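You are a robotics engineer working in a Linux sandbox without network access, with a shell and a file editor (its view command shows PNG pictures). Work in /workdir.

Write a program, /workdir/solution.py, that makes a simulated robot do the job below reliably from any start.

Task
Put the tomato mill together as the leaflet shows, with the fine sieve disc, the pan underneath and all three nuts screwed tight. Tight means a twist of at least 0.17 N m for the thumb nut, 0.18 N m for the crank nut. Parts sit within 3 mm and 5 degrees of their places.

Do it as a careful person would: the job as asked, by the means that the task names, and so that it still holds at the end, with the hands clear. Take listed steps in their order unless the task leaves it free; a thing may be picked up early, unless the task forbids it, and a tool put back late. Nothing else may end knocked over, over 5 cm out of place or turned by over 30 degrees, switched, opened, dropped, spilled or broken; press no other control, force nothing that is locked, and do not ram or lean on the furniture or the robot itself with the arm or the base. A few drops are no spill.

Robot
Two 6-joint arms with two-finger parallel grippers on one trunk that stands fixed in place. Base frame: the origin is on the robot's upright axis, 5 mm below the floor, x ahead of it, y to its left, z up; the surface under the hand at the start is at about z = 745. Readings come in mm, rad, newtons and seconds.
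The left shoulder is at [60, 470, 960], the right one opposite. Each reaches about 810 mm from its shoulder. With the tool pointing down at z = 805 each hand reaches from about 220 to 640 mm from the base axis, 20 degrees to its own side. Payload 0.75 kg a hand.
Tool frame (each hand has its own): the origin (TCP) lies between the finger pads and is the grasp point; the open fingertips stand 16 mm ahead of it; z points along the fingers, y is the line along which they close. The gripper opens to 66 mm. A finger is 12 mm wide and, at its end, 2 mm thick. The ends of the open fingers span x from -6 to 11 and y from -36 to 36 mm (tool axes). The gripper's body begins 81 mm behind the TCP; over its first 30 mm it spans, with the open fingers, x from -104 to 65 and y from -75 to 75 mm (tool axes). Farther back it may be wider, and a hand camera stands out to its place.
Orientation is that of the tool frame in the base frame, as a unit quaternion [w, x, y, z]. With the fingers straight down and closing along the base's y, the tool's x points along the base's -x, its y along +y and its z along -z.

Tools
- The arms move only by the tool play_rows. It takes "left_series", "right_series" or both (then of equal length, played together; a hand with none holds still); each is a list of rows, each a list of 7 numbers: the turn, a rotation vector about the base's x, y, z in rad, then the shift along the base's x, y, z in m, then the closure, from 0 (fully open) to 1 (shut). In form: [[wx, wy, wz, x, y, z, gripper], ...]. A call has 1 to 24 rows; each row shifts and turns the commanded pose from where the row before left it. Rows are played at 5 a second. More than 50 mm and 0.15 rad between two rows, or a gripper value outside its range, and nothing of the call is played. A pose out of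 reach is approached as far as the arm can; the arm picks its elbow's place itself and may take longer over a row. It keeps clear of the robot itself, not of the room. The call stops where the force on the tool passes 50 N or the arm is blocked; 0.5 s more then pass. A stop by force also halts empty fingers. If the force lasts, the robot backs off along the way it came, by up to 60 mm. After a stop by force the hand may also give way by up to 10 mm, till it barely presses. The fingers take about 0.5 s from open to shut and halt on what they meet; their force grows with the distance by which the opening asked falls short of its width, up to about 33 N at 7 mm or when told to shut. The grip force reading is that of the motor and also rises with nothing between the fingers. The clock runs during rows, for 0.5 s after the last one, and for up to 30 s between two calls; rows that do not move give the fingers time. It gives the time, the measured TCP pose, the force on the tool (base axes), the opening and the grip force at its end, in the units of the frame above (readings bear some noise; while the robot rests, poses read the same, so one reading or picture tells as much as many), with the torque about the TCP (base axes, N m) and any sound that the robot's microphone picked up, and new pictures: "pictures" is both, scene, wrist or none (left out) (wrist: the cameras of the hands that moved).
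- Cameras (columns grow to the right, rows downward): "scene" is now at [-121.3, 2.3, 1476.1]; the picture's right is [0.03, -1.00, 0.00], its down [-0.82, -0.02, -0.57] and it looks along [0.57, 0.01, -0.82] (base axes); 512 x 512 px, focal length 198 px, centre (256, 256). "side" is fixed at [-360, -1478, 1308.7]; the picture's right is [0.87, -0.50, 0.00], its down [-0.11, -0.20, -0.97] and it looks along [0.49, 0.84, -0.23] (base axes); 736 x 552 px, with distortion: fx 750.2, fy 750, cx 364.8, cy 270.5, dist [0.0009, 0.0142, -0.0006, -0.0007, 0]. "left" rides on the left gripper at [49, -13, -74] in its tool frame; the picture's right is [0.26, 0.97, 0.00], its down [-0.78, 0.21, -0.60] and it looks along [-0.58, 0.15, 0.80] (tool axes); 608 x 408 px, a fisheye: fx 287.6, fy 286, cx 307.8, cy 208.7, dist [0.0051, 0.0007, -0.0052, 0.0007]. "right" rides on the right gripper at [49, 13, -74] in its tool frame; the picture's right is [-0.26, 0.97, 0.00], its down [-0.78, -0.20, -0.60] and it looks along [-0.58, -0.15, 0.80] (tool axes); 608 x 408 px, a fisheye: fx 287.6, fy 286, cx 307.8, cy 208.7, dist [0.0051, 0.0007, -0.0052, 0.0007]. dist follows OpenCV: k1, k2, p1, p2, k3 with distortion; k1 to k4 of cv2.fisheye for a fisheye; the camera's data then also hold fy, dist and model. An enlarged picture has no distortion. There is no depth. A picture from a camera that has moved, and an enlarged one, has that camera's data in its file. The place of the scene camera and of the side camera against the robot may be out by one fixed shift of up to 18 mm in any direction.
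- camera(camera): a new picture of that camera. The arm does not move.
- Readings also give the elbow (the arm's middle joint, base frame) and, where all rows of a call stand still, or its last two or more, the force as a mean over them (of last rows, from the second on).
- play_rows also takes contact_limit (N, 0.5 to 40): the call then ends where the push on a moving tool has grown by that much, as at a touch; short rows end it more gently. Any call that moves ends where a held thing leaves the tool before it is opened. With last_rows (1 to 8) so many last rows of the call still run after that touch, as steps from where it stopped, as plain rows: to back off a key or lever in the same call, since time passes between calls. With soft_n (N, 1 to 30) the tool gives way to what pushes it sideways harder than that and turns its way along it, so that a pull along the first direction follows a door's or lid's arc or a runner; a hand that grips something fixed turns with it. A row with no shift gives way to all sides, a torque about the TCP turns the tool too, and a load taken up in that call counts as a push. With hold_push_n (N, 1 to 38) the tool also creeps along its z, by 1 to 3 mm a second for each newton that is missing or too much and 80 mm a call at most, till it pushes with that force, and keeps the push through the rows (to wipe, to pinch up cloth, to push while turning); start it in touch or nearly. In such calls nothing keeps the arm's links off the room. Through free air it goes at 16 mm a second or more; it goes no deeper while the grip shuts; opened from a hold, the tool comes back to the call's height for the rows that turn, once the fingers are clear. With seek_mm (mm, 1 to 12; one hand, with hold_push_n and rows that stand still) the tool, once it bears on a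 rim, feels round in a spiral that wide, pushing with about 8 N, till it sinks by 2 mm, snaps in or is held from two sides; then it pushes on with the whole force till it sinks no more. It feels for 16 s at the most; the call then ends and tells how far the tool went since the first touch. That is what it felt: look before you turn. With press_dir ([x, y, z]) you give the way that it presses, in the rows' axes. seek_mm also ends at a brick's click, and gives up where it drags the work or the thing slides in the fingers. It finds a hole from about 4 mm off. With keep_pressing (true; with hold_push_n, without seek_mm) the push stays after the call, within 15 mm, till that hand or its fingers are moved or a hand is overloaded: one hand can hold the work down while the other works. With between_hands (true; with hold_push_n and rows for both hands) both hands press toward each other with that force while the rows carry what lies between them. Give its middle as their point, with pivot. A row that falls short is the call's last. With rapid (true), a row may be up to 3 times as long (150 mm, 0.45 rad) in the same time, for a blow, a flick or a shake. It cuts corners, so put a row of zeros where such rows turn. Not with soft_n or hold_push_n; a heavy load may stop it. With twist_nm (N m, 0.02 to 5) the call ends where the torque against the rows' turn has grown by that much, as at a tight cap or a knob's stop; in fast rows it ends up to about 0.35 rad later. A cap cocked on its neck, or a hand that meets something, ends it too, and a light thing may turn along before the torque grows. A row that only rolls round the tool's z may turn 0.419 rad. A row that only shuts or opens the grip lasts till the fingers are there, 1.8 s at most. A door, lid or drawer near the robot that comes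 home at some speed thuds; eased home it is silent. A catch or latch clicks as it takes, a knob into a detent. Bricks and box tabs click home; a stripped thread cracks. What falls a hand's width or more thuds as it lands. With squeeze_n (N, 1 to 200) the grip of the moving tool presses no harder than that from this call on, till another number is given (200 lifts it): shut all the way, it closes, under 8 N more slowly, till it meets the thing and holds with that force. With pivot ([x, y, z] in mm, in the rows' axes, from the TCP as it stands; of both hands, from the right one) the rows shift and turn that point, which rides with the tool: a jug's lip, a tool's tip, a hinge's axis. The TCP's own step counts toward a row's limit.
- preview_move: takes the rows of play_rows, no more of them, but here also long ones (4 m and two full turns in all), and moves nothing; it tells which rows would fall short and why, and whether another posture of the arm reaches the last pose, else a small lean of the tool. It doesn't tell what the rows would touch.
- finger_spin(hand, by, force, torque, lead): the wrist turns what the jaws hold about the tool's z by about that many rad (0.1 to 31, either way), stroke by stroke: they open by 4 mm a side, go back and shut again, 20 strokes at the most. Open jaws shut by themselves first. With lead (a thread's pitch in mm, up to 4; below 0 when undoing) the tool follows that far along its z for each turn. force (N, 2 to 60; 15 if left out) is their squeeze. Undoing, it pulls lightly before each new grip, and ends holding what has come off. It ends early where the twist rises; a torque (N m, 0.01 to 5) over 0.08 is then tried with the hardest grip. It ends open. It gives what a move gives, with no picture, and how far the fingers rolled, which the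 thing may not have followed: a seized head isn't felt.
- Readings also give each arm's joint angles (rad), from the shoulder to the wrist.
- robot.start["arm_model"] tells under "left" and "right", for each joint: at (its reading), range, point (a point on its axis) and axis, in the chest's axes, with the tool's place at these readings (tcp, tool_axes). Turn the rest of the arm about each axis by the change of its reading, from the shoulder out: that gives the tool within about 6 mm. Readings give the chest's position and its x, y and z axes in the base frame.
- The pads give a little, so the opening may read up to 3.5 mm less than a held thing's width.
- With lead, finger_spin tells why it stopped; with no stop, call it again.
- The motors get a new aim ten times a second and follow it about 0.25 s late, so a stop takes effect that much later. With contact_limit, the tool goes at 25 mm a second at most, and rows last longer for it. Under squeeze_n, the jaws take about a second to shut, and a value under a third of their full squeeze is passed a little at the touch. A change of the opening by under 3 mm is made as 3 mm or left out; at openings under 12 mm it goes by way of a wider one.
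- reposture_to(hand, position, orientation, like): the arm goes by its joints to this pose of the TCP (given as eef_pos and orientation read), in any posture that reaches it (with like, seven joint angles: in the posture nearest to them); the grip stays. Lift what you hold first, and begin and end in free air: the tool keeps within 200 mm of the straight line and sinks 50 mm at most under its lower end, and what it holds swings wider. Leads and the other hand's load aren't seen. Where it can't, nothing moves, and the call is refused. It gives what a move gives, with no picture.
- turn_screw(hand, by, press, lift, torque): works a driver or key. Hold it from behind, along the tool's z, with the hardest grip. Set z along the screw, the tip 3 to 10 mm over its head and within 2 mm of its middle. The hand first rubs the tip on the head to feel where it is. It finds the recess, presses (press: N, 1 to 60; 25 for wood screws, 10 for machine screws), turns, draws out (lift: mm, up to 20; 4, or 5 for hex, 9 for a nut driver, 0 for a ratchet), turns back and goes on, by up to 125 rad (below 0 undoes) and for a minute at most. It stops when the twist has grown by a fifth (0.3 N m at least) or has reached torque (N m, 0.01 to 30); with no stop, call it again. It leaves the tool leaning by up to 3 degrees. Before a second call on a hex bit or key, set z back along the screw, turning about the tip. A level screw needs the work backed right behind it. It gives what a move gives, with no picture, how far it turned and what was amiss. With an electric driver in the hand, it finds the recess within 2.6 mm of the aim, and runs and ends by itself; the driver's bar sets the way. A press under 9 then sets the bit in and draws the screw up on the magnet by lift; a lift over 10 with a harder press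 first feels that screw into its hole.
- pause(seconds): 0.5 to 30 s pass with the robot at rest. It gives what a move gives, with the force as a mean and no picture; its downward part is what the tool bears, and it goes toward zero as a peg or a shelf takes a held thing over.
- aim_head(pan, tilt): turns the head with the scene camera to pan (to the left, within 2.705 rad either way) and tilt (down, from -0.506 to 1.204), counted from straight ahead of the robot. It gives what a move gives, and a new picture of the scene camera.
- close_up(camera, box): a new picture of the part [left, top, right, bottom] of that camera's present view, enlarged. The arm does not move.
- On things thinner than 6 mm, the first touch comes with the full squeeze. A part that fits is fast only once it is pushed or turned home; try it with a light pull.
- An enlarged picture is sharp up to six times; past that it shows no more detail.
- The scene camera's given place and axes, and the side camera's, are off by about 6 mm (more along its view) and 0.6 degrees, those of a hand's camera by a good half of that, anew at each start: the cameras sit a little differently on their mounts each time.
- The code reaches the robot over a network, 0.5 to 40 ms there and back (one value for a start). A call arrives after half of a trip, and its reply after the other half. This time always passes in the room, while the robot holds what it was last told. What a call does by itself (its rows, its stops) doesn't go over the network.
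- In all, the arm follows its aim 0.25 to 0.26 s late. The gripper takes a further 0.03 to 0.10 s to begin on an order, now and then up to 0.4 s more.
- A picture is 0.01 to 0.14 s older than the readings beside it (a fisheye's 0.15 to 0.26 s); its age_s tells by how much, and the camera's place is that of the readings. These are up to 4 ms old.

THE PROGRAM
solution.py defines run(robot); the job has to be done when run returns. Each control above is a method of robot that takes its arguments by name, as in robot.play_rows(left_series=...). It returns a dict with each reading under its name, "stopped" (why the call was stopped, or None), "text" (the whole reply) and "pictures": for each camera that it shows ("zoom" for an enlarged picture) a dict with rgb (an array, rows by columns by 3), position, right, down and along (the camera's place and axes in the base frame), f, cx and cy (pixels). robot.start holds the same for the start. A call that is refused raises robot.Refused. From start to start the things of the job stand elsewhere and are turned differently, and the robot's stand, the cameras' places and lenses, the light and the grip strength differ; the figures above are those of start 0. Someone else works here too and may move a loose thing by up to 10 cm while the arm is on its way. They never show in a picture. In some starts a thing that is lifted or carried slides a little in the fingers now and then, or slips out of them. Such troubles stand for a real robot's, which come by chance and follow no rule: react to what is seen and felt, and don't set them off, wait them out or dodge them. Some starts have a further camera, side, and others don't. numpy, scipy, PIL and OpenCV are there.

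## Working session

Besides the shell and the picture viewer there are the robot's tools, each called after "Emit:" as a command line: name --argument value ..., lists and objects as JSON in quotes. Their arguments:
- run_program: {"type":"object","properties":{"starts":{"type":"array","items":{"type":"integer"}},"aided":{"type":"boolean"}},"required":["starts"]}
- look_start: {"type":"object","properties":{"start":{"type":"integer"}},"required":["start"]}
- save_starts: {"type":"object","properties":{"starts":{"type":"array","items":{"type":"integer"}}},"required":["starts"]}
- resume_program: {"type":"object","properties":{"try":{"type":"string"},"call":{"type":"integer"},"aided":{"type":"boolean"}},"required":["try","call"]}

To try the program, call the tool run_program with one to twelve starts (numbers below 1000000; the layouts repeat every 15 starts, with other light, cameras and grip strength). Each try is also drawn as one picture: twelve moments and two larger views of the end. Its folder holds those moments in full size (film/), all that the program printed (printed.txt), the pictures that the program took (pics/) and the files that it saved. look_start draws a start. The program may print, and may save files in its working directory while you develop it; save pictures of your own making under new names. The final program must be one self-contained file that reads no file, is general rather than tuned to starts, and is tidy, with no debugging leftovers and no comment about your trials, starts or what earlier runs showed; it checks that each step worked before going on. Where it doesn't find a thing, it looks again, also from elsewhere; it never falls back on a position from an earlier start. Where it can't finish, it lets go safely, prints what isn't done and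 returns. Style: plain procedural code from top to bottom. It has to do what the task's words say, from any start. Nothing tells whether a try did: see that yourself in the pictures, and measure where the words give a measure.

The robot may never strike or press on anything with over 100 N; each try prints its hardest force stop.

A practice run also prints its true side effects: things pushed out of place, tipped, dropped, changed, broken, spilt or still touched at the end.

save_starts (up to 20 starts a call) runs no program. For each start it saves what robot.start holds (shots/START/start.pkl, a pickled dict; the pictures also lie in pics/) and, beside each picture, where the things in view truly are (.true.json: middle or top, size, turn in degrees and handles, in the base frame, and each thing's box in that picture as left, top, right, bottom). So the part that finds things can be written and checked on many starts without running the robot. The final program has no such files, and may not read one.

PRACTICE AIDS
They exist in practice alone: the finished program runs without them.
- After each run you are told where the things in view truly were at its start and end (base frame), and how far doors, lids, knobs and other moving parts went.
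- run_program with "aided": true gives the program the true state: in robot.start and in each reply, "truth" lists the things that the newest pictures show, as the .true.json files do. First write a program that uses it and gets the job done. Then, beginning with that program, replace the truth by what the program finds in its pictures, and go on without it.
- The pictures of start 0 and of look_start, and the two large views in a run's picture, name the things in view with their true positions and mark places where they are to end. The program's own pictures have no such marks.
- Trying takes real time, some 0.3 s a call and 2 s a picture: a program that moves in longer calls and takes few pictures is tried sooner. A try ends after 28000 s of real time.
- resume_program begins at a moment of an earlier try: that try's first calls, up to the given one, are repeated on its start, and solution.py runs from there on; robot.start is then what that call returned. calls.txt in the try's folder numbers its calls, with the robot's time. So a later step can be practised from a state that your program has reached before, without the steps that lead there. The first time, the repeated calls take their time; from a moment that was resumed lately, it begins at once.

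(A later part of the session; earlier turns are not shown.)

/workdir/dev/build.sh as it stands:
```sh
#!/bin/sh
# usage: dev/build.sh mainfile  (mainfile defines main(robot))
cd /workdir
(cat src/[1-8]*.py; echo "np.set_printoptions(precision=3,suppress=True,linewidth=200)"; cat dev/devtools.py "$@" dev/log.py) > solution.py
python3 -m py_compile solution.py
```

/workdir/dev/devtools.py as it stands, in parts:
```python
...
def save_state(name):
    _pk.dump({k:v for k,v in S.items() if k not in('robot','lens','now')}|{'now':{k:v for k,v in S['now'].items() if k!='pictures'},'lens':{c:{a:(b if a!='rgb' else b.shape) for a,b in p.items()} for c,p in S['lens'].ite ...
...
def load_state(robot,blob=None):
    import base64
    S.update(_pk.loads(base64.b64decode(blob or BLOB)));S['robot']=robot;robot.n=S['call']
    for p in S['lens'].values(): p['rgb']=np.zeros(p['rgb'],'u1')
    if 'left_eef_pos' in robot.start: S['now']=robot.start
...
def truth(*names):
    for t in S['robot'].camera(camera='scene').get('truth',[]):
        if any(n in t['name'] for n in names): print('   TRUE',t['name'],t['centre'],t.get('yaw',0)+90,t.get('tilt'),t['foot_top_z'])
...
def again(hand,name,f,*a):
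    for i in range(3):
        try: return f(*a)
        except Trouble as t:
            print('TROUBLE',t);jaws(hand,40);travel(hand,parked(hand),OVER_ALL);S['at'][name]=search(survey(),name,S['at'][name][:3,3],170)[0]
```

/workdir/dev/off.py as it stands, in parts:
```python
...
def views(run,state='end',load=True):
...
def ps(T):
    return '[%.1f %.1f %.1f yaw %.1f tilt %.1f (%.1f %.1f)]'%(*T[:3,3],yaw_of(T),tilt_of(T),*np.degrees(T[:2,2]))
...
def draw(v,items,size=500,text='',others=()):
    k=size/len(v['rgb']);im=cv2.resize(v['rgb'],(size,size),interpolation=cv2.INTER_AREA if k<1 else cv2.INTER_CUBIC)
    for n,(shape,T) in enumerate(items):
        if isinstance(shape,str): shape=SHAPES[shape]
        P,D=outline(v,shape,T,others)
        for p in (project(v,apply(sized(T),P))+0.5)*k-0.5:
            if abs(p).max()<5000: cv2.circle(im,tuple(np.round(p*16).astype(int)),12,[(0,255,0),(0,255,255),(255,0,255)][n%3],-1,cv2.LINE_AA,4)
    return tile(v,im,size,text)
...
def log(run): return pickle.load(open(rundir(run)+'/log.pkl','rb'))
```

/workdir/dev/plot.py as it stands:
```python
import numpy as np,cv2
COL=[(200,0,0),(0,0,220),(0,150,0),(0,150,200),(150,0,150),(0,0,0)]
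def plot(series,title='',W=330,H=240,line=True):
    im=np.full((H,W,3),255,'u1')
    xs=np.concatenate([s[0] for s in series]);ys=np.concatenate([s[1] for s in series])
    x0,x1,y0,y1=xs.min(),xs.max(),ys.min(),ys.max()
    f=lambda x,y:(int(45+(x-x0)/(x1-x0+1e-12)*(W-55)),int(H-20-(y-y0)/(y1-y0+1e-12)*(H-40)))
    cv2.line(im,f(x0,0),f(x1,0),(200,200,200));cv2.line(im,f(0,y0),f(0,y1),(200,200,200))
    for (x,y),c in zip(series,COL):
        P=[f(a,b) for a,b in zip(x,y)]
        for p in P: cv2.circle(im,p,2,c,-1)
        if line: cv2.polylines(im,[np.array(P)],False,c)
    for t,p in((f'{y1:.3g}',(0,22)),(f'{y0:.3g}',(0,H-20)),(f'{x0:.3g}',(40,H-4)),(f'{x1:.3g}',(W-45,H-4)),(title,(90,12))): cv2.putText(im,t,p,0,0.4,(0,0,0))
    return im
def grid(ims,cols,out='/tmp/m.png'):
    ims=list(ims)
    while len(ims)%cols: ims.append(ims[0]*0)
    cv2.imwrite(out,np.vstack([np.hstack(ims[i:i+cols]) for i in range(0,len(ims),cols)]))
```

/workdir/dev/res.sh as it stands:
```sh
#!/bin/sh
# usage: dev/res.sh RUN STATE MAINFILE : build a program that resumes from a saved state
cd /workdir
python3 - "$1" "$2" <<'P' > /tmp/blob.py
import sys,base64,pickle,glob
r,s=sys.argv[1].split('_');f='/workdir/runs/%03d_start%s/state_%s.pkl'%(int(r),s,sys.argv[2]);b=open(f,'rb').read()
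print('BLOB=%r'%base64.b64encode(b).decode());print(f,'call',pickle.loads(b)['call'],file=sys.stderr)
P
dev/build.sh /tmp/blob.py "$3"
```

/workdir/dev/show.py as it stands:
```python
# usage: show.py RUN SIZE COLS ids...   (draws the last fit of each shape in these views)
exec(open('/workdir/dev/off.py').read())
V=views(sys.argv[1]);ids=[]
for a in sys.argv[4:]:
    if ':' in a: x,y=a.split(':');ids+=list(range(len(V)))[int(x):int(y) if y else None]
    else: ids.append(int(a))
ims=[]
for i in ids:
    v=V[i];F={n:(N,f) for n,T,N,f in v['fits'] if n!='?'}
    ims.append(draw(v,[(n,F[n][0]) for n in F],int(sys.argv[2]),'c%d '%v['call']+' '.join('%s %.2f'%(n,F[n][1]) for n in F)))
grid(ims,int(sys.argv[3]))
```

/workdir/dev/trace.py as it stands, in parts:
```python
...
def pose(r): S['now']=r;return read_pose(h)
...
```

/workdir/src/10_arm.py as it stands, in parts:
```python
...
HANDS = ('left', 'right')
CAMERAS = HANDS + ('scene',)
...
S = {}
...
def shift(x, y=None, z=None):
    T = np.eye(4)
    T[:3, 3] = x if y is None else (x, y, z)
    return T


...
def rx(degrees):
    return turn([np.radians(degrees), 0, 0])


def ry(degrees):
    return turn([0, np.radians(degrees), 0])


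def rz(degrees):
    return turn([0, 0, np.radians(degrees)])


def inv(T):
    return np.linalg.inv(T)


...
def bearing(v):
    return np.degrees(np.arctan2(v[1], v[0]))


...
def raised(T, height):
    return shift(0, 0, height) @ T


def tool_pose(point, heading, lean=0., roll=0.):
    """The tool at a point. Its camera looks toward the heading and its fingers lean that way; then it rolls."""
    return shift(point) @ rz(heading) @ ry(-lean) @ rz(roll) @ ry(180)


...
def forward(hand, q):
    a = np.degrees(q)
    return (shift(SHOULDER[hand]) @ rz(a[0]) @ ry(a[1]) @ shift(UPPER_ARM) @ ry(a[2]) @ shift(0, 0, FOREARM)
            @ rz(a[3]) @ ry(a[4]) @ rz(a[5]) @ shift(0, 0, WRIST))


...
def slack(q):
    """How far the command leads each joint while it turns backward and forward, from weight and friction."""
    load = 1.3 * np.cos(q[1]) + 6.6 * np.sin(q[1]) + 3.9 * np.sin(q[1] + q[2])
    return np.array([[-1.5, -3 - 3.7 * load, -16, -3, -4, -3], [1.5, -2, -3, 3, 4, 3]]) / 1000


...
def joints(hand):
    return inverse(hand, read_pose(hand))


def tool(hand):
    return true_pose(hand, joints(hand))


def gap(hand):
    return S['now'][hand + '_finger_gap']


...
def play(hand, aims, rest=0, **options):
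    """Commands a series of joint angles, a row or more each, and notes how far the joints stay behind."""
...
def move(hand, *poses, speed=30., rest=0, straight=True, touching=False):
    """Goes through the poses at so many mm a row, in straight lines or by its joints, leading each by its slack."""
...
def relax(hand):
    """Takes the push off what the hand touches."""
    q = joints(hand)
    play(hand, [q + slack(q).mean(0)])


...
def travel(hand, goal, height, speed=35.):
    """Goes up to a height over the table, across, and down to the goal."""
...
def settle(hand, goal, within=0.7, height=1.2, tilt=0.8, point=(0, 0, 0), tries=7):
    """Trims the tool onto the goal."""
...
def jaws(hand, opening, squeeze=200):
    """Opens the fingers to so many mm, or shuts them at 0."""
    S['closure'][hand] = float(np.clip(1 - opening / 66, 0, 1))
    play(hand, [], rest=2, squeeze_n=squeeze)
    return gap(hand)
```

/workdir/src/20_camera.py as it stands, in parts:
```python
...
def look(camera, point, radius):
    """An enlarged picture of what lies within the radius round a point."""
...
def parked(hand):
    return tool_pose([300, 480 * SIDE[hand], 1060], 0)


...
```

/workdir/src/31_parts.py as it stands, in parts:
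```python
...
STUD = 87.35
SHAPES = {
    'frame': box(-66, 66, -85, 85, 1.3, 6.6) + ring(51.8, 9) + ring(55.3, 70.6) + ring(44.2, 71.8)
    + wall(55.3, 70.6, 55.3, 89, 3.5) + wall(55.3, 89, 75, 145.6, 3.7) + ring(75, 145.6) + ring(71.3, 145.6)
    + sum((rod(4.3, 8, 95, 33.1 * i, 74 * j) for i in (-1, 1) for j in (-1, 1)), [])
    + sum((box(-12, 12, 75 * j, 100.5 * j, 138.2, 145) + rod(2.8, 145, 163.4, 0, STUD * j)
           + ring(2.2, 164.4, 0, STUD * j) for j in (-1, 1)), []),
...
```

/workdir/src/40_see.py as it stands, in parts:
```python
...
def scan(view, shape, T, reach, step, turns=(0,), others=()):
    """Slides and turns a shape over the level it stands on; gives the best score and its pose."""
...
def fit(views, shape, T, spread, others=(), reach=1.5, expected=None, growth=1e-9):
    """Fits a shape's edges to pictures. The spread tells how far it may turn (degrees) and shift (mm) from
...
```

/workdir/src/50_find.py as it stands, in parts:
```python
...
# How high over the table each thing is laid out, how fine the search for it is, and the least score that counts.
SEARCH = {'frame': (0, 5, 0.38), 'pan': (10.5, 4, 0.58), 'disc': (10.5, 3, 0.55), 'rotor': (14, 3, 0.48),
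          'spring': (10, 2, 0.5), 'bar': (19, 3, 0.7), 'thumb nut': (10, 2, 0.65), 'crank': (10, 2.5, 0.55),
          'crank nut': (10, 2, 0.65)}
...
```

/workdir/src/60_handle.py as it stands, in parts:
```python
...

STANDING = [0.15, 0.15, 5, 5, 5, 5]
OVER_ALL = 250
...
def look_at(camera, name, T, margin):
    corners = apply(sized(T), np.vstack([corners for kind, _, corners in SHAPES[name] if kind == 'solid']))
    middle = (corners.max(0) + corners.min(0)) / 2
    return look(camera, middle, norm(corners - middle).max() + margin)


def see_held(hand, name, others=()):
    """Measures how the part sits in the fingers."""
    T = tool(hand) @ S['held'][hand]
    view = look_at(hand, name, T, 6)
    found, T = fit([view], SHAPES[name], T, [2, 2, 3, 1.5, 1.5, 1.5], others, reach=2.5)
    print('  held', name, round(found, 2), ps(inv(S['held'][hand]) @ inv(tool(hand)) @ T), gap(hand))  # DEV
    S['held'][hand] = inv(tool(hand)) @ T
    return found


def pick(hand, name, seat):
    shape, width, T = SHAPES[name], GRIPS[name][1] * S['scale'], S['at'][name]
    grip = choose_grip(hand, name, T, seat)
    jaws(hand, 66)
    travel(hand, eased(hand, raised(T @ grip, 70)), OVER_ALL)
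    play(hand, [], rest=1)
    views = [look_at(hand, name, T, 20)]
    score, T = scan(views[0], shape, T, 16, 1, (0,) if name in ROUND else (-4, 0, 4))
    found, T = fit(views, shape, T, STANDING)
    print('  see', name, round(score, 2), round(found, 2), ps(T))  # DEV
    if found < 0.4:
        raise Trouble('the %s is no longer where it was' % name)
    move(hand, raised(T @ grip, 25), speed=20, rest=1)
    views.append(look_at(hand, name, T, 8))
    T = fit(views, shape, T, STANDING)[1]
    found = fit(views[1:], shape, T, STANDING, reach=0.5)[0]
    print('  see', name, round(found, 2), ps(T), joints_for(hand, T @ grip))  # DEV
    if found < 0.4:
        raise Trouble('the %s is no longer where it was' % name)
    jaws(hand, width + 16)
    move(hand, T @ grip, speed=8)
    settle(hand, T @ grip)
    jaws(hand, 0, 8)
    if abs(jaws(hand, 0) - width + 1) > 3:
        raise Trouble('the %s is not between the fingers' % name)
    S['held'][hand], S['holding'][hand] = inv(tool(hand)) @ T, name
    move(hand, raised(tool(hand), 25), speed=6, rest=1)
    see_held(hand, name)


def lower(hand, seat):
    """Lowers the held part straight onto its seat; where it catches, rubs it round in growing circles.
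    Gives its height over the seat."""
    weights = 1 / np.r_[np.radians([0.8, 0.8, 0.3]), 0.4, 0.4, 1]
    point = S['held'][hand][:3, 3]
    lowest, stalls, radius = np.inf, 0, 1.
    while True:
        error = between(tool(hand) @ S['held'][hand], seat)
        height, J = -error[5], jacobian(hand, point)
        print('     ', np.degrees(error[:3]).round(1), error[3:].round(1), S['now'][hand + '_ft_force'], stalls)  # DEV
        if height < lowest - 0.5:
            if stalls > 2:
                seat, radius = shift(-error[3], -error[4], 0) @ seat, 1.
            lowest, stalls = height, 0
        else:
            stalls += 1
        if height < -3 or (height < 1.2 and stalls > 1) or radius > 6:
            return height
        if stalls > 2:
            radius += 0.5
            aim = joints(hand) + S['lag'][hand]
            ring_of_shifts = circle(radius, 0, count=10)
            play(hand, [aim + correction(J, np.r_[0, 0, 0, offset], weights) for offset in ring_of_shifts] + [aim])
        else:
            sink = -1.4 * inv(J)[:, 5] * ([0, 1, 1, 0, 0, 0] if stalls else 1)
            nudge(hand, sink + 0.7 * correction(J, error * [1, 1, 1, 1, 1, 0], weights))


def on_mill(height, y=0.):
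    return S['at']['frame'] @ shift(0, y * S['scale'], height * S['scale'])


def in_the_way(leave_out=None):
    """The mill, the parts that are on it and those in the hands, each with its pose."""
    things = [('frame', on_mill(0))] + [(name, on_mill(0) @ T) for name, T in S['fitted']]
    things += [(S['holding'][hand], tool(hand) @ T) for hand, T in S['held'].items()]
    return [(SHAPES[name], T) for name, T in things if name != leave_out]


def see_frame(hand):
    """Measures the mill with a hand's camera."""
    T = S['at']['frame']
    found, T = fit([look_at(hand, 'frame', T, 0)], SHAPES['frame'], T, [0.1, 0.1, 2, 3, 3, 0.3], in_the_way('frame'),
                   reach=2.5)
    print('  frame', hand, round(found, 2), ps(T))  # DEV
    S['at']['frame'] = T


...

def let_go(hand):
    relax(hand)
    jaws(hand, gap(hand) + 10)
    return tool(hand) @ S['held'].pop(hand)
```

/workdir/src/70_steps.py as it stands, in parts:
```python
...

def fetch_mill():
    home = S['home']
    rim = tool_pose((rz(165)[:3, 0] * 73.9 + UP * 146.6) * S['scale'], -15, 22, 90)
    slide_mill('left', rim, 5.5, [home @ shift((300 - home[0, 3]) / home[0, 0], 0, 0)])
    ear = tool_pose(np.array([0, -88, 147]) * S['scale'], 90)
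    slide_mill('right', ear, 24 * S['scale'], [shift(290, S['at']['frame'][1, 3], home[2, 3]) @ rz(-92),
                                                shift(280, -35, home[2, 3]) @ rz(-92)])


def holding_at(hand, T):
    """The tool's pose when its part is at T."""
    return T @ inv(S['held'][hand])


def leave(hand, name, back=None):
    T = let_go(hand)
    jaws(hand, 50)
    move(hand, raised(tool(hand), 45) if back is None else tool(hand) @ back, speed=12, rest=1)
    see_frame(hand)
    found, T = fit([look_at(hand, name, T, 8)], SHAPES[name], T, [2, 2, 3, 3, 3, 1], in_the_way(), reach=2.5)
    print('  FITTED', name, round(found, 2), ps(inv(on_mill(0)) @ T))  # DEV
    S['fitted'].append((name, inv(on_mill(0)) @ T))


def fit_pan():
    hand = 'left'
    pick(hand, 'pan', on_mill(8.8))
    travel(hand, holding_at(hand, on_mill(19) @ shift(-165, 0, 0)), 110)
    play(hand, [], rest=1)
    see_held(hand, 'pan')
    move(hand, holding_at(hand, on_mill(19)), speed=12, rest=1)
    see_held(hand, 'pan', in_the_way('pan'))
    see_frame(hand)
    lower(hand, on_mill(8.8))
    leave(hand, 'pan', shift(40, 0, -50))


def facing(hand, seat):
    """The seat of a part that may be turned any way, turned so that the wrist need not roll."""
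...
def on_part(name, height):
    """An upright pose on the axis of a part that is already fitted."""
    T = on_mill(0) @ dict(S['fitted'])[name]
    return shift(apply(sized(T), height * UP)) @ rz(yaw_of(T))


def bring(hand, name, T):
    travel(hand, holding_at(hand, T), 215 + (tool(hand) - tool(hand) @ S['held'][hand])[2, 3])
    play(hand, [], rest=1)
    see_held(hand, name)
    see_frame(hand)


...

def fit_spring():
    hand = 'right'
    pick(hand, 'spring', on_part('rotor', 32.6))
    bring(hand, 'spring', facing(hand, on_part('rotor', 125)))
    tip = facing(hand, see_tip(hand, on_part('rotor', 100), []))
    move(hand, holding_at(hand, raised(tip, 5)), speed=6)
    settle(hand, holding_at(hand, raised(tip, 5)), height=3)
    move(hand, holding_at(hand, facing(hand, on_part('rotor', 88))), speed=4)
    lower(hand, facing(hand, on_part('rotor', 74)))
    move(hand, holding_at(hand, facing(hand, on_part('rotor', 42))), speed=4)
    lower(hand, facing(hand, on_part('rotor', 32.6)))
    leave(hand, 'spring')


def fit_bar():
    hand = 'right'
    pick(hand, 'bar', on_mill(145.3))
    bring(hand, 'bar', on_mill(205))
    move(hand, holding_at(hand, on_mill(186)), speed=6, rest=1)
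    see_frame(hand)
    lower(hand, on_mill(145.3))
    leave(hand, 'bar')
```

View /tmp/m.png

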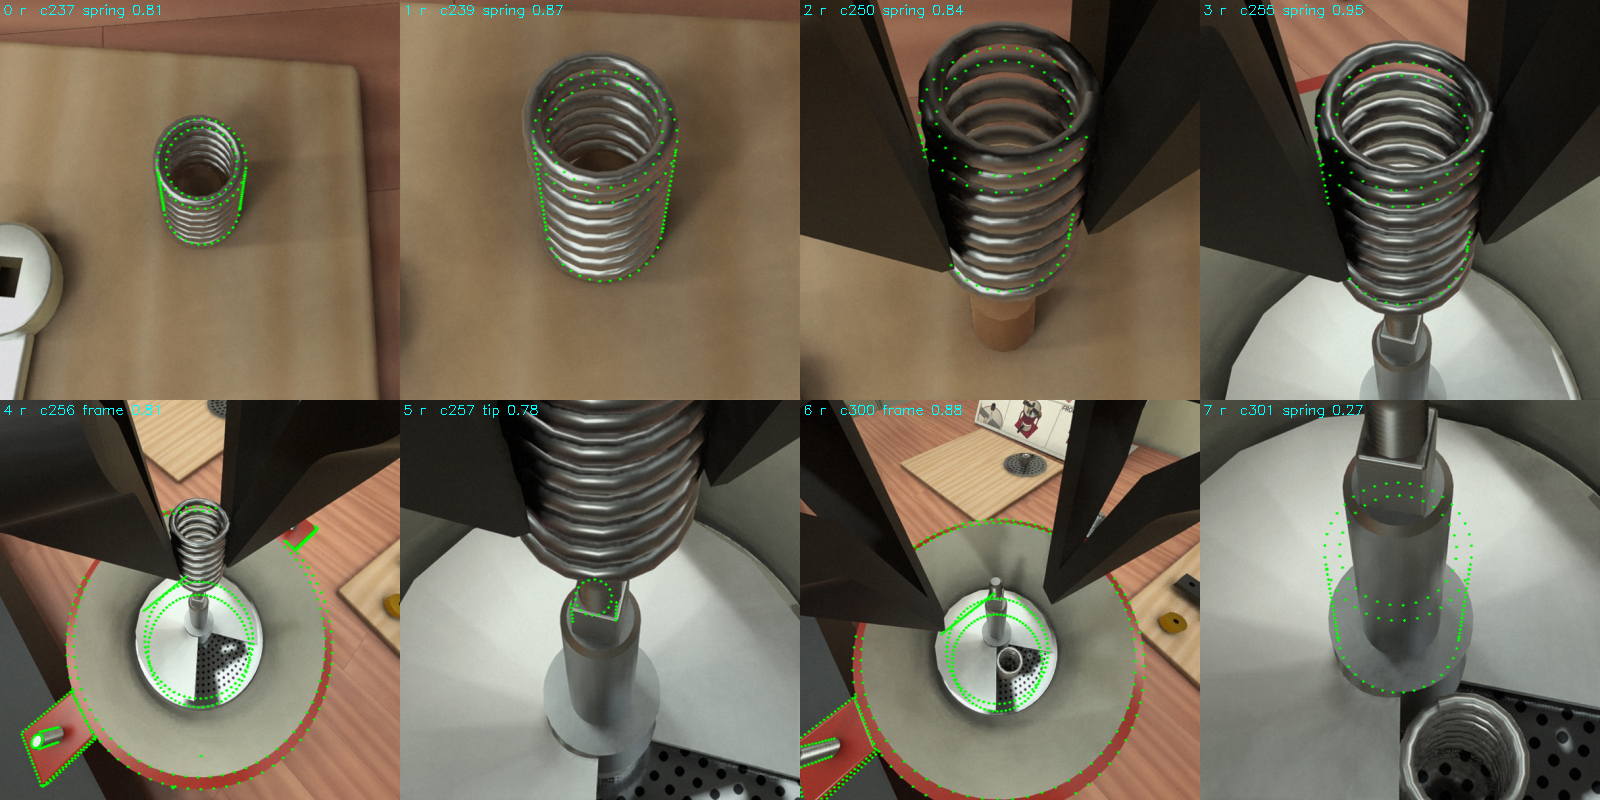

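```bash
cd /workdir; cat > /tmp/a.py <<'E'
exec(open('/workdir/dev/off.py').read())
L=log('17_0')
for i,(n,kw,r) in enumerate(L):
    if r.get('stopped'):
        for j in range(i-3,i+2):
            n,kw,r=L[j];print(j,n,len(kw.get('right_series',[])),r['time_s'],r['right_eef_pos'],r['right_finger_gap'],r['right_gripper_force'])
        print(L[i][2]['text'][-600:]); print([k for k in L[i][2]])
V=views('17_0')
ims=[]
for v in V[:2]:
    T=shift(619,-335,755.8)
    s,T=scan(v,SHAPES['spring'],T,5,.25)
    f,T=fit([v],SHAPES['spring'],T,[.1,.1,1,3,3,.1],reach=.6)
    print(s,f,ps(T));ims.append(draw(v,[('spring',T)],600))
grid(ims,2)
E
python3 /tmp/a.py
```

```text
84 play_rows 1 392.1 [510.7, -239.5, 777.3] 40.9 0.0
85 play_rows 2 394.2 [510.3, -238.9, 777.4] 24.6 10.0
86 play_rows 2 395.1 [510.3, -238.9, 777.4] 24.4 32.5
87 play_rows 6 397.6 [510.2, -239.0, 803.2] 0.0 25.4
88 play_rows 2 398.7 [510.1, -239.0, 803.2] 40.0 0.0
: [510.2, -239.0, 803.2]
right_orientation: [-0.014, -0.649, 0.76, 0.007]
right_ft_force: [-1.6, -1.1, -0.7]
right_wrist_torque: [0.12, -0.19, -0.01]
right_finger_gap: 0.0
right_gripper_force: 25.4
right_joint angles: [0.471, 0.738, 0.0, 1.314, 0.007, 1.119, -0.946]
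right_elbow: [279.0, -357.8, 1141.9]
right joints allow a turn about the tool's z of: [4.014, -2.094]
chest position: [0.2, -0.1, 960.0]
chest axes: [[1.0, 0.0, 0.0], [0.0, 1.0, 0.0], [0.0, 0.0, 1.0]]
head pan, tilt: [0.0, 0.852]
stopped in row 6 (right hand): the held thing left the tool; the commanded pose is now the measured one
['stopped', 'text', 'time_s', 'left_eef_pos', 'left_orientation', 'left_ft_force', 'left_wrist_torque', 'left_finger_gap', 'left_gripper_force', 'left_joint angles', 'left_elbow', 'right_eef_pos', 'right_orientation', 'right_ft_force', 'right_wrist_torque', 'right_finger_gap', 'right_gripper_force', 'right_joint angles', 'right_elbow', "right joints allow a turn about the tool's z of", 'chest position', 'chest axes', 'head pan, tilt', 'stopped in row 6 (right hand)', 'truth', 'pictures']
0.6984430537194332 0.8173021406630551 [619.3 -335.7 755.8 yaw 0.0 tilt 0.0 (0.0 -0.0)]
0.6135101507341403 0.8274069372515876 [618.7 -335.5 755.8 yaw 0.0 tilt 0.0 (0.0 0.0)]
```

View /tmp/m.png

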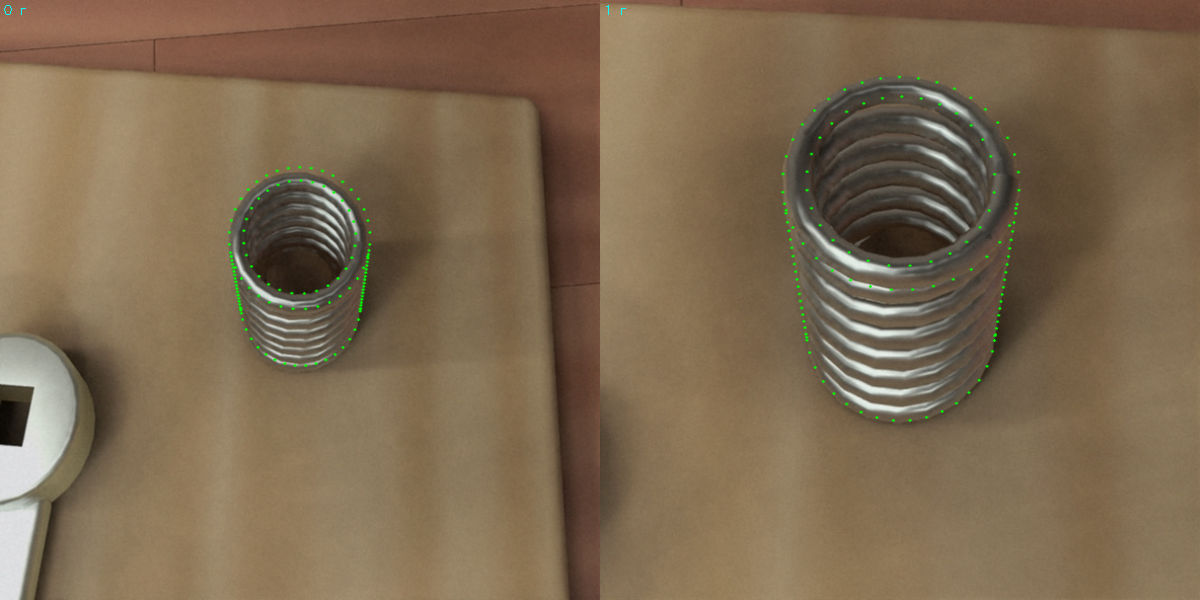

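```bash
cd /workdir && python3 - <<'E'
s=open('src/60_handle.py').read()
s=s.replace("STANDING = [0.15, 0.15, 5, 5, 5, 5]","STANDING = [0.1, 0.1, 5, 5, 5, 0.15]")
a=s.index('def see_held');b=s.index('def pick(')
s=s[:a]+'''def see(cameras, name, T, spread, reach=2.5, margin=8):
    """Measures a thing that is about where it is expected; gives the share of it that was found, and its pose."""
    views = [look_at(camera, name, T, margin) for camera in cameras]
    return fit(views, SHAPES[name], T, spread, in_the_way(name), reach)


def see_held(hand, cameras):
    """Measures how the part sits in the fingers."""
    name = S['holding'][hand]
    found, T = see(cameras, name, tool(hand) @ S['held'][hand], [1, 1, 1, 0.5, 0.5, 0.5], 0.8 if name == 'spring' else 2)
    print('  held', name, round(found, 2), ps(inv(S['held'][hand]) @ inv(tool(hand)) @ T), gap(hand))  # DEV
    S['held'][hand] = inv(tool(hand)) @ T
    return found


'''+s[b:]
s=s.replace("""25), speed=6, rest=1)
    see_held(hand, name)""","""40), speed=6, rest=1)
    see_held(hand, [hand])""")
a=s.index('def see_frame');b=s.index('def let_go')
s=s[:a]+'''def see_frame(cameras):
    found, S['at']['frame'] = see(cameras, 'frame', on_mill(0), [0.05, 0.05, 2, 3, 3, 0.1], margin=0)
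    print('  frame', cameras, round(found, 2), ps(on_mill(0)))  # DEV


def watch():
    """Posts the left hand where its camera sees the mill's top from the side, and squares it with the right one."""
    jaws('left', 66)
    travel('left', on_mill(0) @ tool_pose([-190, 0, 200], 5, 52), 200)
    play('left', [], rest=2)
    found, T = see(['left'], 'frame', on_mill(0), [0.5, 0.5, 1, 3, 3, 3], reach=4, margin=0)
    print('  watch', round(found, 2), ps(inv(on_mill(0)) @ T), joints('left'))  # DEV
    S['base']['left'] = on_mill(0) @ inv(T) @ S['base']['left']


'''+s[b:]
s=s.replace("if height < lowest - 0.5:","if height < lowest - 0.9:")
s=s.replace("""    jaws(hand, 0, 8)
""","""    jaws(hand, 0, 12)
""")
open('src/60_handle.py','w').write(s)

s=open('src/70_steps.py').read()
s=s.replace("see_held(hand, 'pan', in_the_way('pan'))","see_held(hand, [hand])").replace("see_held(hand, 'pan')","see_held(hand, [hand])")
s=s.replace("see_held(hand, name)","see_held(hand, EYES[hand])").replace("see_frame(hand)","see_frame(EYES[hand])")
s=s.replace("fit([look_at(hand, name, T, 8)], SHAPES[name], T, [2, 2, 3, 3, 3, 1], in_the_way(), reach=2.5)","see(EYES[hand], name, T, [2, 2, 3, 3, 3, 1])")
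s=s.replace("def fetch_mill","EYES = {'left': ['left'], 'right': HANDS}\n\n\ndef fetch_mill")
a=s.index('def fit_spring');b=s.index('def fit_bar')
s=s[:a]+'''def fit_spring():
    hand = 'right'
    pick(hand, 'spring', on_part('rotor', 32.6))
    bring(hand, 'spring', facing(hand, on_part('rotor', 125)))
    move(hand, holding_at(hand, facing(hand, on_part('rotor', 110))), speed=6)
    lower(hand, raised(facing(hand, on_part('rotor', 75)), -42.4 * S['scale']))
    leave(hand, 'spring')


'''+s[b:]+'''def fit_nut(name, tip):
    hand = 'right'
    pick(hand, name, tip)
    bring(hand, name, facing(hand, raised(tip, 35)))
    found, tip = see(HANDS, 'tip', tip, [0.01, 0.01, 0.01, 2, 2, 1], reach=1.5)
    print('  tip', round(found, 2), ps(inv(on_mill(0)) @ tip))  # DEV
    tip = facing(hand, tip)
    move(hand, holding_at(hand, raised(tip, 9)), speed=6, rest=1)
    see_held(hand, HANDS)
    lower(hand, raised(tip, -1.5))


'''
open('src/70_steps.py','w').write(s)
s=open('src/50_find.py').read()
s=s.replace("'pan': (10.5,","'pan': (11,").replace("'disc': (10.5,","'disc': (11.3,").replace("'spring': (10,","'spring': (10.7,").replace("'bar': (19,","'bar': (19.6,").replace("nut': (10,","nut': (10.7,").replace("'crank': (10,","'crank': (10.7,")
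open('src/50_find.py','w').write(s)
E
cat > dev/e8.py <<'E'
def main(robot):
    load_state(robot);S.update(held={},holding={},fitted=[('pan',shift(1.8,-.5,9)),('disc',shift(.4,.2,75.3)),('rotor',shift(-1.2,1.5,78.7)@rx(.6)@ry(.5)@rz(125.1))])
    for n in ('spring','bar','thumb nut','crank','crank nut'): S['at'][n]=raised(S['at'][n],.7)
    watch()
    again('right','spring',fit_spring);save_state('spring')
    again('right','bar',fit_bar);save_state('bar')
    again('right','thumb nut',fit_nut,'thumb nut',on_mill(164.4,-STUD));save_state('nut')
    for c in CAMERAS: look(c,on_mill(164,-STUD)[:3,3],25)
    r=robot.finger_spin(hand='right',by=12,force=15,torque=0.25,lead=1);print(r['text'][-900:]);S['now']=r
    for c in CAMERAS: look(c,on_mill(164,-STUD)[:3,3],25)
E
dev/res.sh 16_0 rotor dev/e8.py
```

```text
/workdir/runs/016_start0/state_rotor.pkl call 231
```

Emit:
resume_program --try "016_start0" --call 231 --aided true

```text
start 0: the program ran to its end; ended at 485 s after 167 calls; force stops 0; side effects: mill nut1 is still touched; picture: runs/018_start0/film.png
truly, at the start (base frame, mm): mill frame middle [499.0, 21.0, 828.0], turned -89.0 degrees; catch pan middle [554.0, 367.0, 778.0], turned -89.0 degrees; fine sieve disc middle [475.0, 216.0, 765.0], turned -89.0 degrees; paddle rotor middle [616.0, -200.0, 809.0], turned -99.0 degrees; coil spring middle [619.0, -335.0, 771.0], turned -99.0 degrees; cross bar middle [510.0, -236.0, 768.0], turned -99.0 degrees; crank middle [578.0, -290.0, 774.0], turned -99.0 degrees; thumb nut middle [460.0, -156.0, 761.0], turned -99.0 degrees; thumb nut middle [449.0, -222.0, 761.0], turned -99.0 degrees; crank nut middle [438.0, -292.0, 763.0], turned -99.0 degrees; crank board middle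 [542.0, -241.0, 758.0], turned -99.0 degrees
truly, at the end (base frame, mm): mill frame middle [279.0, -37.0, 828.0], turned 178.0 degrees; catch pan middle [281.0, -2.0, 776.0], turned 177.0 degrees; fine sieve disc middle [280.0, -37.0, 829.0], turned -135.0 degrees; paddle rotor middle [280.0, -37.0, 875.0], turned -57.0 degrees; coil spring middle [280.0, -37.0, 874.0], turned -49.0 degrees; cross bar middle [280.0, -37.0, 895.0], turned 178.0 degrees; crank middle [578.0, -290.0, 774.0], turned -99.0 degrees; thumb nut middle [460.0, -156.0, 761.0], turned -99.0 degrees; thumb nut middle [192.0, -34.0, 912.0], turned 95.0 degrees; crank nut middle [438.0, -292.0, 763.0], turned -99.0 degrees; pan board middle [541.0, 292.0, 750.0], turned -89.0 degrees; coarse sieve disc middle [610.0, 218.0, 766.0], turned -89.0 degrees; crank board middle [542.0, -241.0, 758.0], turned -99.0 degrees
-9.6] [1.0, 2.0, 2.7] 0
      [-0.5  0.   0.4] [-0.2  0.3 -8.1] [-0.8, 0.2, 1.7] 0
      [-0.2  0.1  0.2] [-0.3  0.2 -6.1] [-0.2, -0.5, 2.5] 0
      [-0.3  0.1  0.1] [-0.2  0.4 -4. ] [0.6, 1.2, 1.7] 0
      [-0.3  0.1  0.1] [ 0.   0.1 -1.8] [0.2, 1.3, 3.5] 0
      [-0.3  0.3 -0.1] [-0.2  0.2 -0.5] [0.5, 0.4, 3.6] 0
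      [-0.5  0.3 -0.2] [-0.3 -0.1 -0.4] [1.2, 0.1, 6.0] 0
      [-0.6  0.5 -0.2] [-0.4 -0.4 -0.5] [1.2, 3.1, 10.3] 1
  frame ('left', 'right') 0.57 [279.8 -36.9 745.1 yaw -92.3 tilt 0.1 -0.1]
  FITTED bar 0.87 [-0.5 0.6 145.7 yaw -0.0 tilt -0.4 0.1]
  see thumb nut 0.8 0.82 [449.0 -222.1 755.4 yaw -0.0 tilt -0.0 -0.0]
  see thumb nut 0.8 [449.1 -222.2 755.4 yaw -0.0 tilt 0.0 -0.0] [0.556 0.656 1.592 0.012 0.916 0.026]
  held thumb nut 0.86 [0.3 -0.8 -0.2 yaw -0.0 tilt 0.6 -0.5] 22.1
  held thumb nut 0.91 [0.1 -0.1 -0.2 yaw -0.0 tilt 0.2 -0.0] 22.1
  frame ('left', 'right') 0.75 [279.8 -36.9 745.1 yaw -92.5 tilt 0.1 -0.1]
  tip 0.97 [-0.3 -87.3 164.4 yaw 0.3 tilt 0.0 -0.0]
  held thumb nut 0.9 [0.0 -0.1 -0.3 yaw -0.0 tilt 0.1 -0.1] 22.1
      [-0.1 -0.   0.1] [ -1.1  -0.1 -10.9] [-0.2, 1.1, 3.2] 0
      [-0.1 -0.  -0.1] [-0.2 -0.6 -8.5] [0.8, 0.2, 2.8] 0
      [-0.1 -0.  -0.1] [-0.1 -0.1 -6.6] [1.2, 1.4, 3.5] 0
      [-0.1 -0.  -0.1] [-0.2 -0.5 -4.4] [-0.2, 0.2, 3.2] 0
      [ 0.1  0.1 -0.1] [-0.3 -0.2 -2.3] [0.4, 0.7, 3.0] 0
      [0.1 0.1 0.2] [ 0.2 -0.6 -0.9] [-0.1, 0.2, 4.8] 0
      [ 0.  -0.1  0.3] [ 0.2 -0.4  1.2] [0.6, 2.0, 2.5] 0
      [ 0.1 -0.1 -0.1] [ 0.4 -0.1  2.7] [-1.0, -3.8, 5.4] 0
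      [ 0.1 -0.1 -0.1] [ 0.4 -0.2  2.7] [-0.1, -0.2, 7.8] 0
      [ 0.1  0.  -0.1] [ 0.4 -0.2  2.7] [0.4, 3.0, 12.3] 1
time_s: 485.0
left_eef_pos: [282.4, 151.7, 943.4]
left_orientation: [0.29, 0.631, 0.647, -0.315]
left_ft_force: [1.7, 0.7, 3.1]
left_wrist_torque: [0.0, 0.1, -0.28]
left_finger_gap: 66.1
left_gripper_force: 0.0
left_joint angles: [0.627, -0.033, 0.0, 2.299, 1.255, 0.738, -1.854]
left_elbow: [100.1, 441.0, 1262.2]
right_eef_pos: [193.3, -40.3, 923.7]
right_orientation: [0.007, 0.735, 0.677, -0.006]
right_ft_force: [-0.8, -3.0, 0.1]
right_wrist_torque: [0.17, 0.07, 0.07]
right_finger_gap: 22.7
right_gripper_force: 12.7
right_joint angles: [1.272, 0.386, 0.0, 1.497, -0.005, 1.276, 2.925]
right_elbow: [108.9, -310.2, 1216.2]
chest position: [0.2, -0.1, 960.0]
chest axes: [[1.0, 0.0, 0.0], [0.0, 1.0, 0.0], [0.0, 0.0, 1.0]]
head pan, tilt: [0.0, 0.852]
fingers rolled: 3.63
strokes: 6
stopped: the arm has no room for the strokes
real 185 cpu 4
```

```bash
cd /workdir && grep -v '^      ' runs/018_start0/printed.txt | head -16; python3 dev/show.py 18_0 400 4 0 -13 -12 -10:-3 -3:-1
```

```text
  watch 0.7 [0.5 -0.3 0.3 yaw -0.3 tilt -0.1 -0.4] [-0.625 -0.035  2.299 -1.257  0.738  1.854]
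  see spring 0.81 0.78 [619.8 -335.5 755.4 yaw -0.1 tilt 0.0 -0.0]
  see spring 0.8 [619.8 -335.7 755.4 yaw -0.0 tilt 0.0 -0.0] [0.229 1.041 0.774 0.012 1.348 0.048]
  held spring 0.89 [0.0 0.2 0.1 yaw -0.0 tilt -0.6 -0.1] 16.0
  held spring 0.69 [-0.0 -0.1 -0.0 yaw 0.0 tilt 0.2 0.2] 16.0
  frame ('left', 'right') 0.73 [279.7 -36.7 745.2 yaw -92.5 tilt 0.2 -0.1]
  frame ('left', 'right') 0.73 [279.7 -36.7 745.1 yaw -92.4 tilt 0.2 -0.1]
  FITTED spring 0.76 [-0.9 0.7 112.9 yaw 145.3 tilt -0.7 0.3]
  see bar 0.89 0.98 [509.7 -236.3 764.5 yaw -9.0 tilt 0.0 0.0]
  see bar 0.98 [509.9 -236.3 764.5 yaw -9.0 tilt 0.0 0.1] [ 0.47   0.78   1.332  0.01   1.053 -0.95 ]
  held bar 0.99 [0.6 0.1 -0.2 yaw -0.1 tilt 0.3 -0.2] 24.4
  held bar 0.96 [0.0 0.9 -0.4 yaw 0.1 tilt 0.3 0.2] 24.4
  frame ('left', 'right') 0.69 [279.7 -36.9 745.2 yaw -92.4 tilt 0.1 -0.1]
  frame ('left', 'right') 0.69 [279.7 -37.0 745.1 yaw -92.5 tilt 0.1 -0.1]
  frame ('left', 'right') 0.57 [279.8 -36.9 745.1 yaw -92.3 tilt 0.1 -0.1]
  FITTED bar 0.87 [-0.5 0.6 145.7 yaw -0.0 tilt -0.4 0.1]
```

View /tmp/m.png

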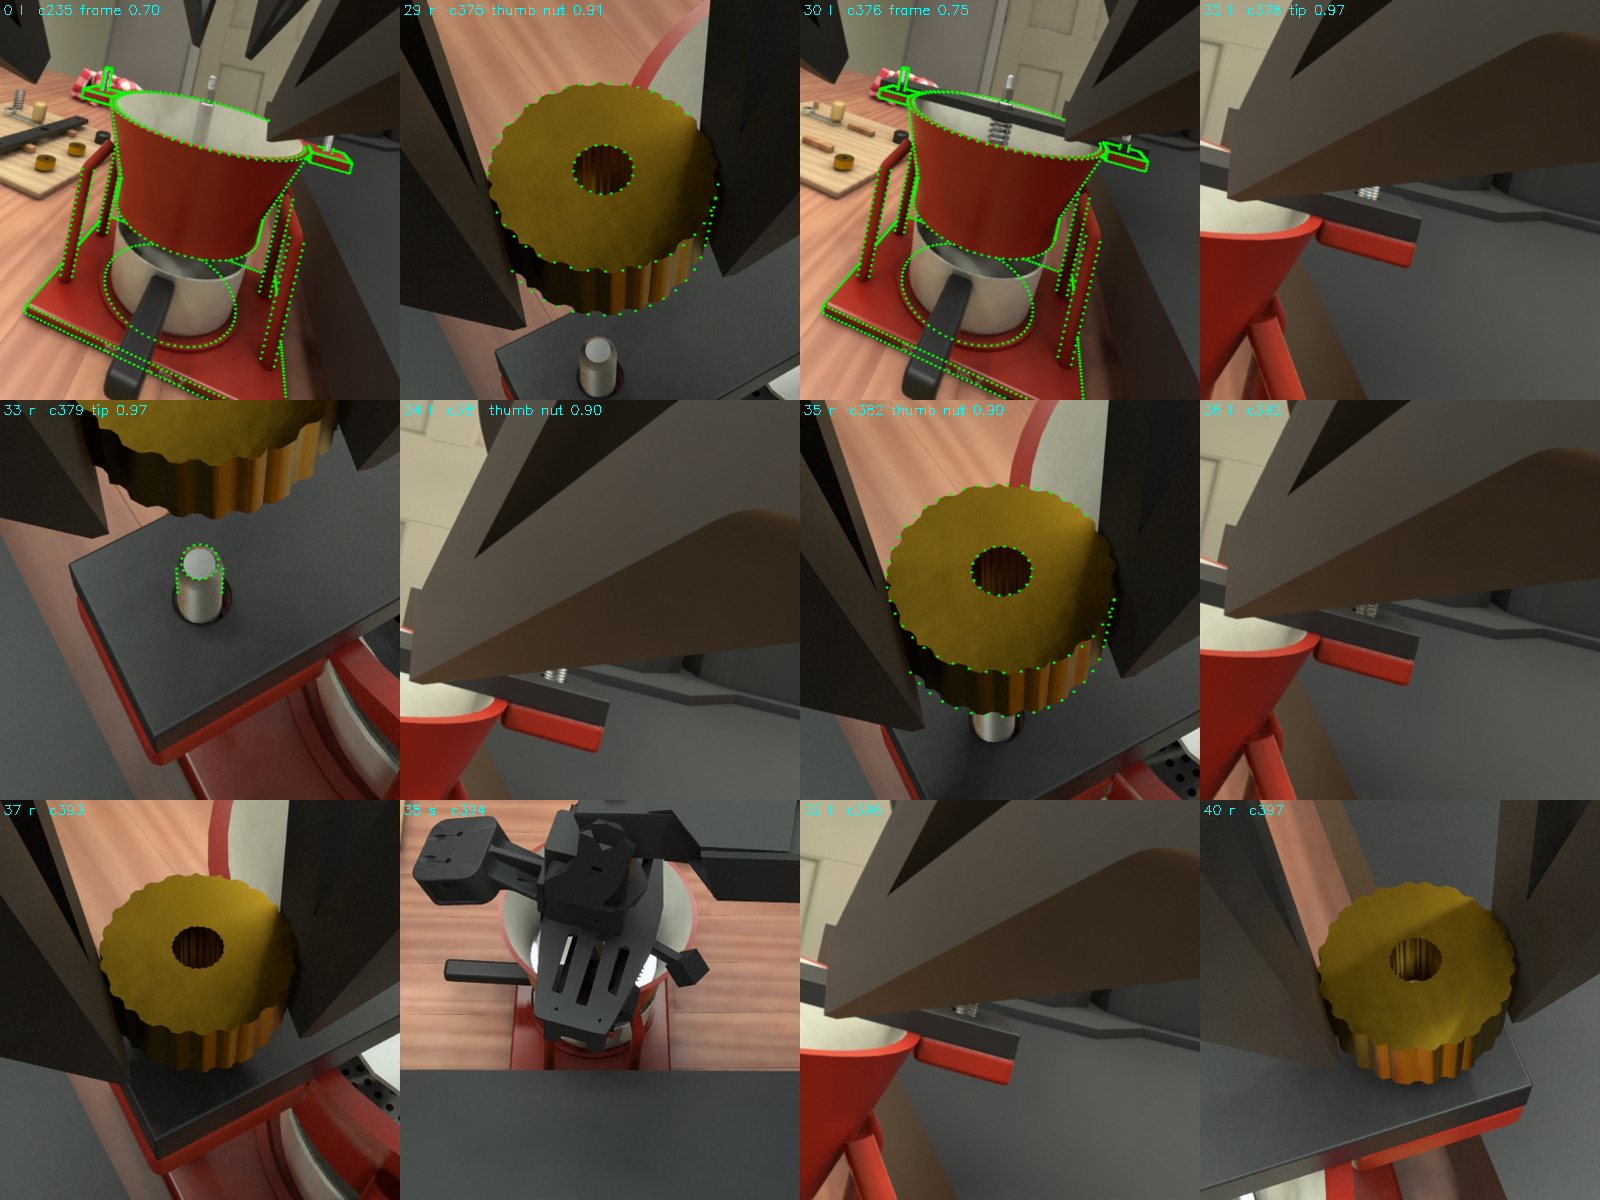

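```bash
cd /workdir; cat > dev/e9.py <<'E'
def main(robot):
    load_state(robot)
    truth('thumb')
    travel('left',parked('left'),OVER_ALL)
    for k in range(3):
        r=robot.finger_spin(hand='right',by=12 if k==0 else 31,force=15,torque=0.25,lead=1);S['now']=r
        print(r['time_s'],r['text'].split('tilt')[-1].replace('\n',' | '),ps(inv(on_mill(0))@tool('right')@S['held']['right']),joints('right')[5],gap('right'),r['right_wrist_torque'])
        truth('thumb')
        look('right',on_mill(164,-STUD)[:3,3],25)
E
dev/res.sh 18_0 nut dev/e9.py
```

```text
/workdir/runs/018_start0/state_nut.pkl call 391
```

Emit:
resume_program --try "018_start0" --call 391 --aided true

```text
start 0: the program ran to its end; ended at 583 s after 12 calls; force stops 0; side effects: mill nut1 is still touched; picture: runs/019_start0/film.png
truly, at the start (base frame, mm): mill frame middle [499.0, 21.0, 828.0], turned -89.0 degrees; catch pan middle [554.0, 367.0, 778.0], turned -89.0 degrees; fine sieve disc middle [475.0, 216.0, 765.0], turned -89.0 degrees; paddle rotor middle [616.0, -200.0, 809.0], turned -99.0 degrees; coil spring middle [619.0, -335.0, 771.0], turned -99.0 degrees; cross bar middle [510.0, -236.0, 768.0], turned -99.0 degrees; crank middle [578.0, -290.0, 774.0], turned -99.0 degrees; thumb nut middle [460.0, -156.0, 761.0], turned -99.0 degrees; thumb nut middle [449.0, -222.0, 761.0], turned -99.0 degrees; crank nut middle [438.0, -292.0, 763.0], turned -99.0 degrees; crank board middle [542.0, -241.0, 758.0], turned -99.0 degrees
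truly, at the end (base frame, mm): mill frame middle [279.0, -36.0, 828.0], turned 177.0 degrees; catch pan middle [281.0, -1.0, 776.0], turned 176.0 degrees; fine sieve disc middle [279.0, -36.0, 829.0], turned -136.0 degrees; paddle rotor middle [280.0, -36.0, 875.0], turned -58.0 degrees; coil spring middle [280.0, -36.0, 874.0], turned -50.0 degrees; cross bar middle [279.0, -36.0, 895.0], turned 177.0 degrees; crank middle [578.0, -290.0, 774.0], turned -99.0 degrees; thumb nut middle [460.0, -156.0, 761.0], turned -99.0 degrees; thumb nut middle [192.0, -32.0, 912.0], turned -69.0 degrees; crank nut middle [438.0, -292.0, 763.0], turned -99.0 degrees; pan board middle [541.0, 292.0, 750.0], turned -89.0 degrees; crank board middle [542.0, -241.0, 758.0], turned -99.0 degrees
   TRUE thumb nut [460.0, -156.0, 761.0] -9.0 0 [755.0, 768.0]
   TRUE thumb nut [192.0, -34.0, 913.0] 34.0 0 [906.0, 919.0]
470.8 : [0.0, 0.852] | fingers rolled: 2.67 | strokes: 5 | stopped: the arm has no room for the strokes [2.7 -88.8 161.3 yaw -40.2 tilt 0.0 -1.9] 3.060858200383249 22.4 [0.22, -0.16, -0.03]
   TRUE thumb nut [460.0, -156.0, 761.0] -9.0 0 [755.0, 768.0]
   TRUE thumb nut [192.0, -34.0, 912.0] 242.0 0 [905.0, 919.0]
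547.0 : [0.0, 0.852] | fingers rolled: 2.007 | strokes: 3 [-3.1 -86.5 156.4 yaw 0.3 tilt 0.6 -0.6] 2.345726773858127 66.1 [-0.19, 0.19, -0.03]
   TRUE thumb nut [460.0, -156.0, 761.0] -9.0 0 [755.0, 768.0]
   TRUE thumb nut [192.0, -32.0, 912.0] 132.0 0 [905.0, 918.0]
582.7 : [0.0, 0.852] | fingers rolled: 2.007 | strokes: 5 | stopped: the arm has no room for the strokes [-3.4 -88.9 156.5 yaw -41.4 tilt 0.2 -0.0] 3.059696377543032 23.0 [0.16, -0.25, 0.01]
   TRUE thumb nut [460.0, -156.0, 761.0] -9.0 0 [755.0, 768.0]
   TRUE thumb nut [192.0, -32.0, 912.0] 21.0 0 [905.0, 918.0]
real 145 cpu 1
```

```bash
cd /workdir; cat > dev/e9.py <<'E'
def roll(hand, angle, step=0.41, **options):
    aim = joints(hand) + S['lag'][hand]
    count = int(abs(angle) / step) + 1
    row = np.r_[forward(hand, aim)[:3, 2] * angle / count, 0, 0, 0, S['closure'][hand]].tolist()
    S['now'] = S['robot'].play_rows(**{hand + '_series': [row] * count}, **options)
    S['lag'][hand] = aim + angle * np.eye(6)[5] - joints(hand)
    r=S['now']
    print(r['time_s'],'roll',round(angle,2),r['stopped'],ps(inv(on_mill(0))@tool(hand)@shift(0,0,10)@ry(180)),joints(hand)[5].round(2),(S['lag'][hand]*1000).round(),gap(hand),r['right_wrist_torque'],r['right_ft_force'])
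    if r['stopped']: S['lag'][hand]=slack(joints(hand)).mean(0)
    return r['stopped']
def tn():
    for t in S['robot'].camera(camera='right').get('truth',[]):
        if t['name']=='thumb nut' and t['centre'][2]>850: print('   TRUE',t['centre'],t['yaw'],t['foot_top_z'])
def main(robot):
    load_state(robot);h='right'
    print(S['held'][h][:3,3])
    z=tool(h)[2,3];xy=on_mill(160,-STUD)[:2,3]
    relax(h);tn()
    roll(h,2.6-joints(h)[5],0.3,twist_nm=0.1)
    for k in range(14):
        tn()
        relax(h);jaws(h,33)
        roll(h,-2.6-joints(h)[5])
        z-=0.8
        settle(h,tool_pose([*xy,z],bearing(-tool(h)[:3,0])),0.5,1.5,point=(0,0,8))
        jaws(h,0,10)
        if roll(h,5.2,0.3,twist_nm=0.1): break
    tn();save_state('snug')
    look('right',on_mill(160,-STUD)[:3,3],25)
E
dev/res.sh 18_0 nut dev/e9.py
```

```text
/workdir/runs/018_start0/state_nut.pkl call 391
```

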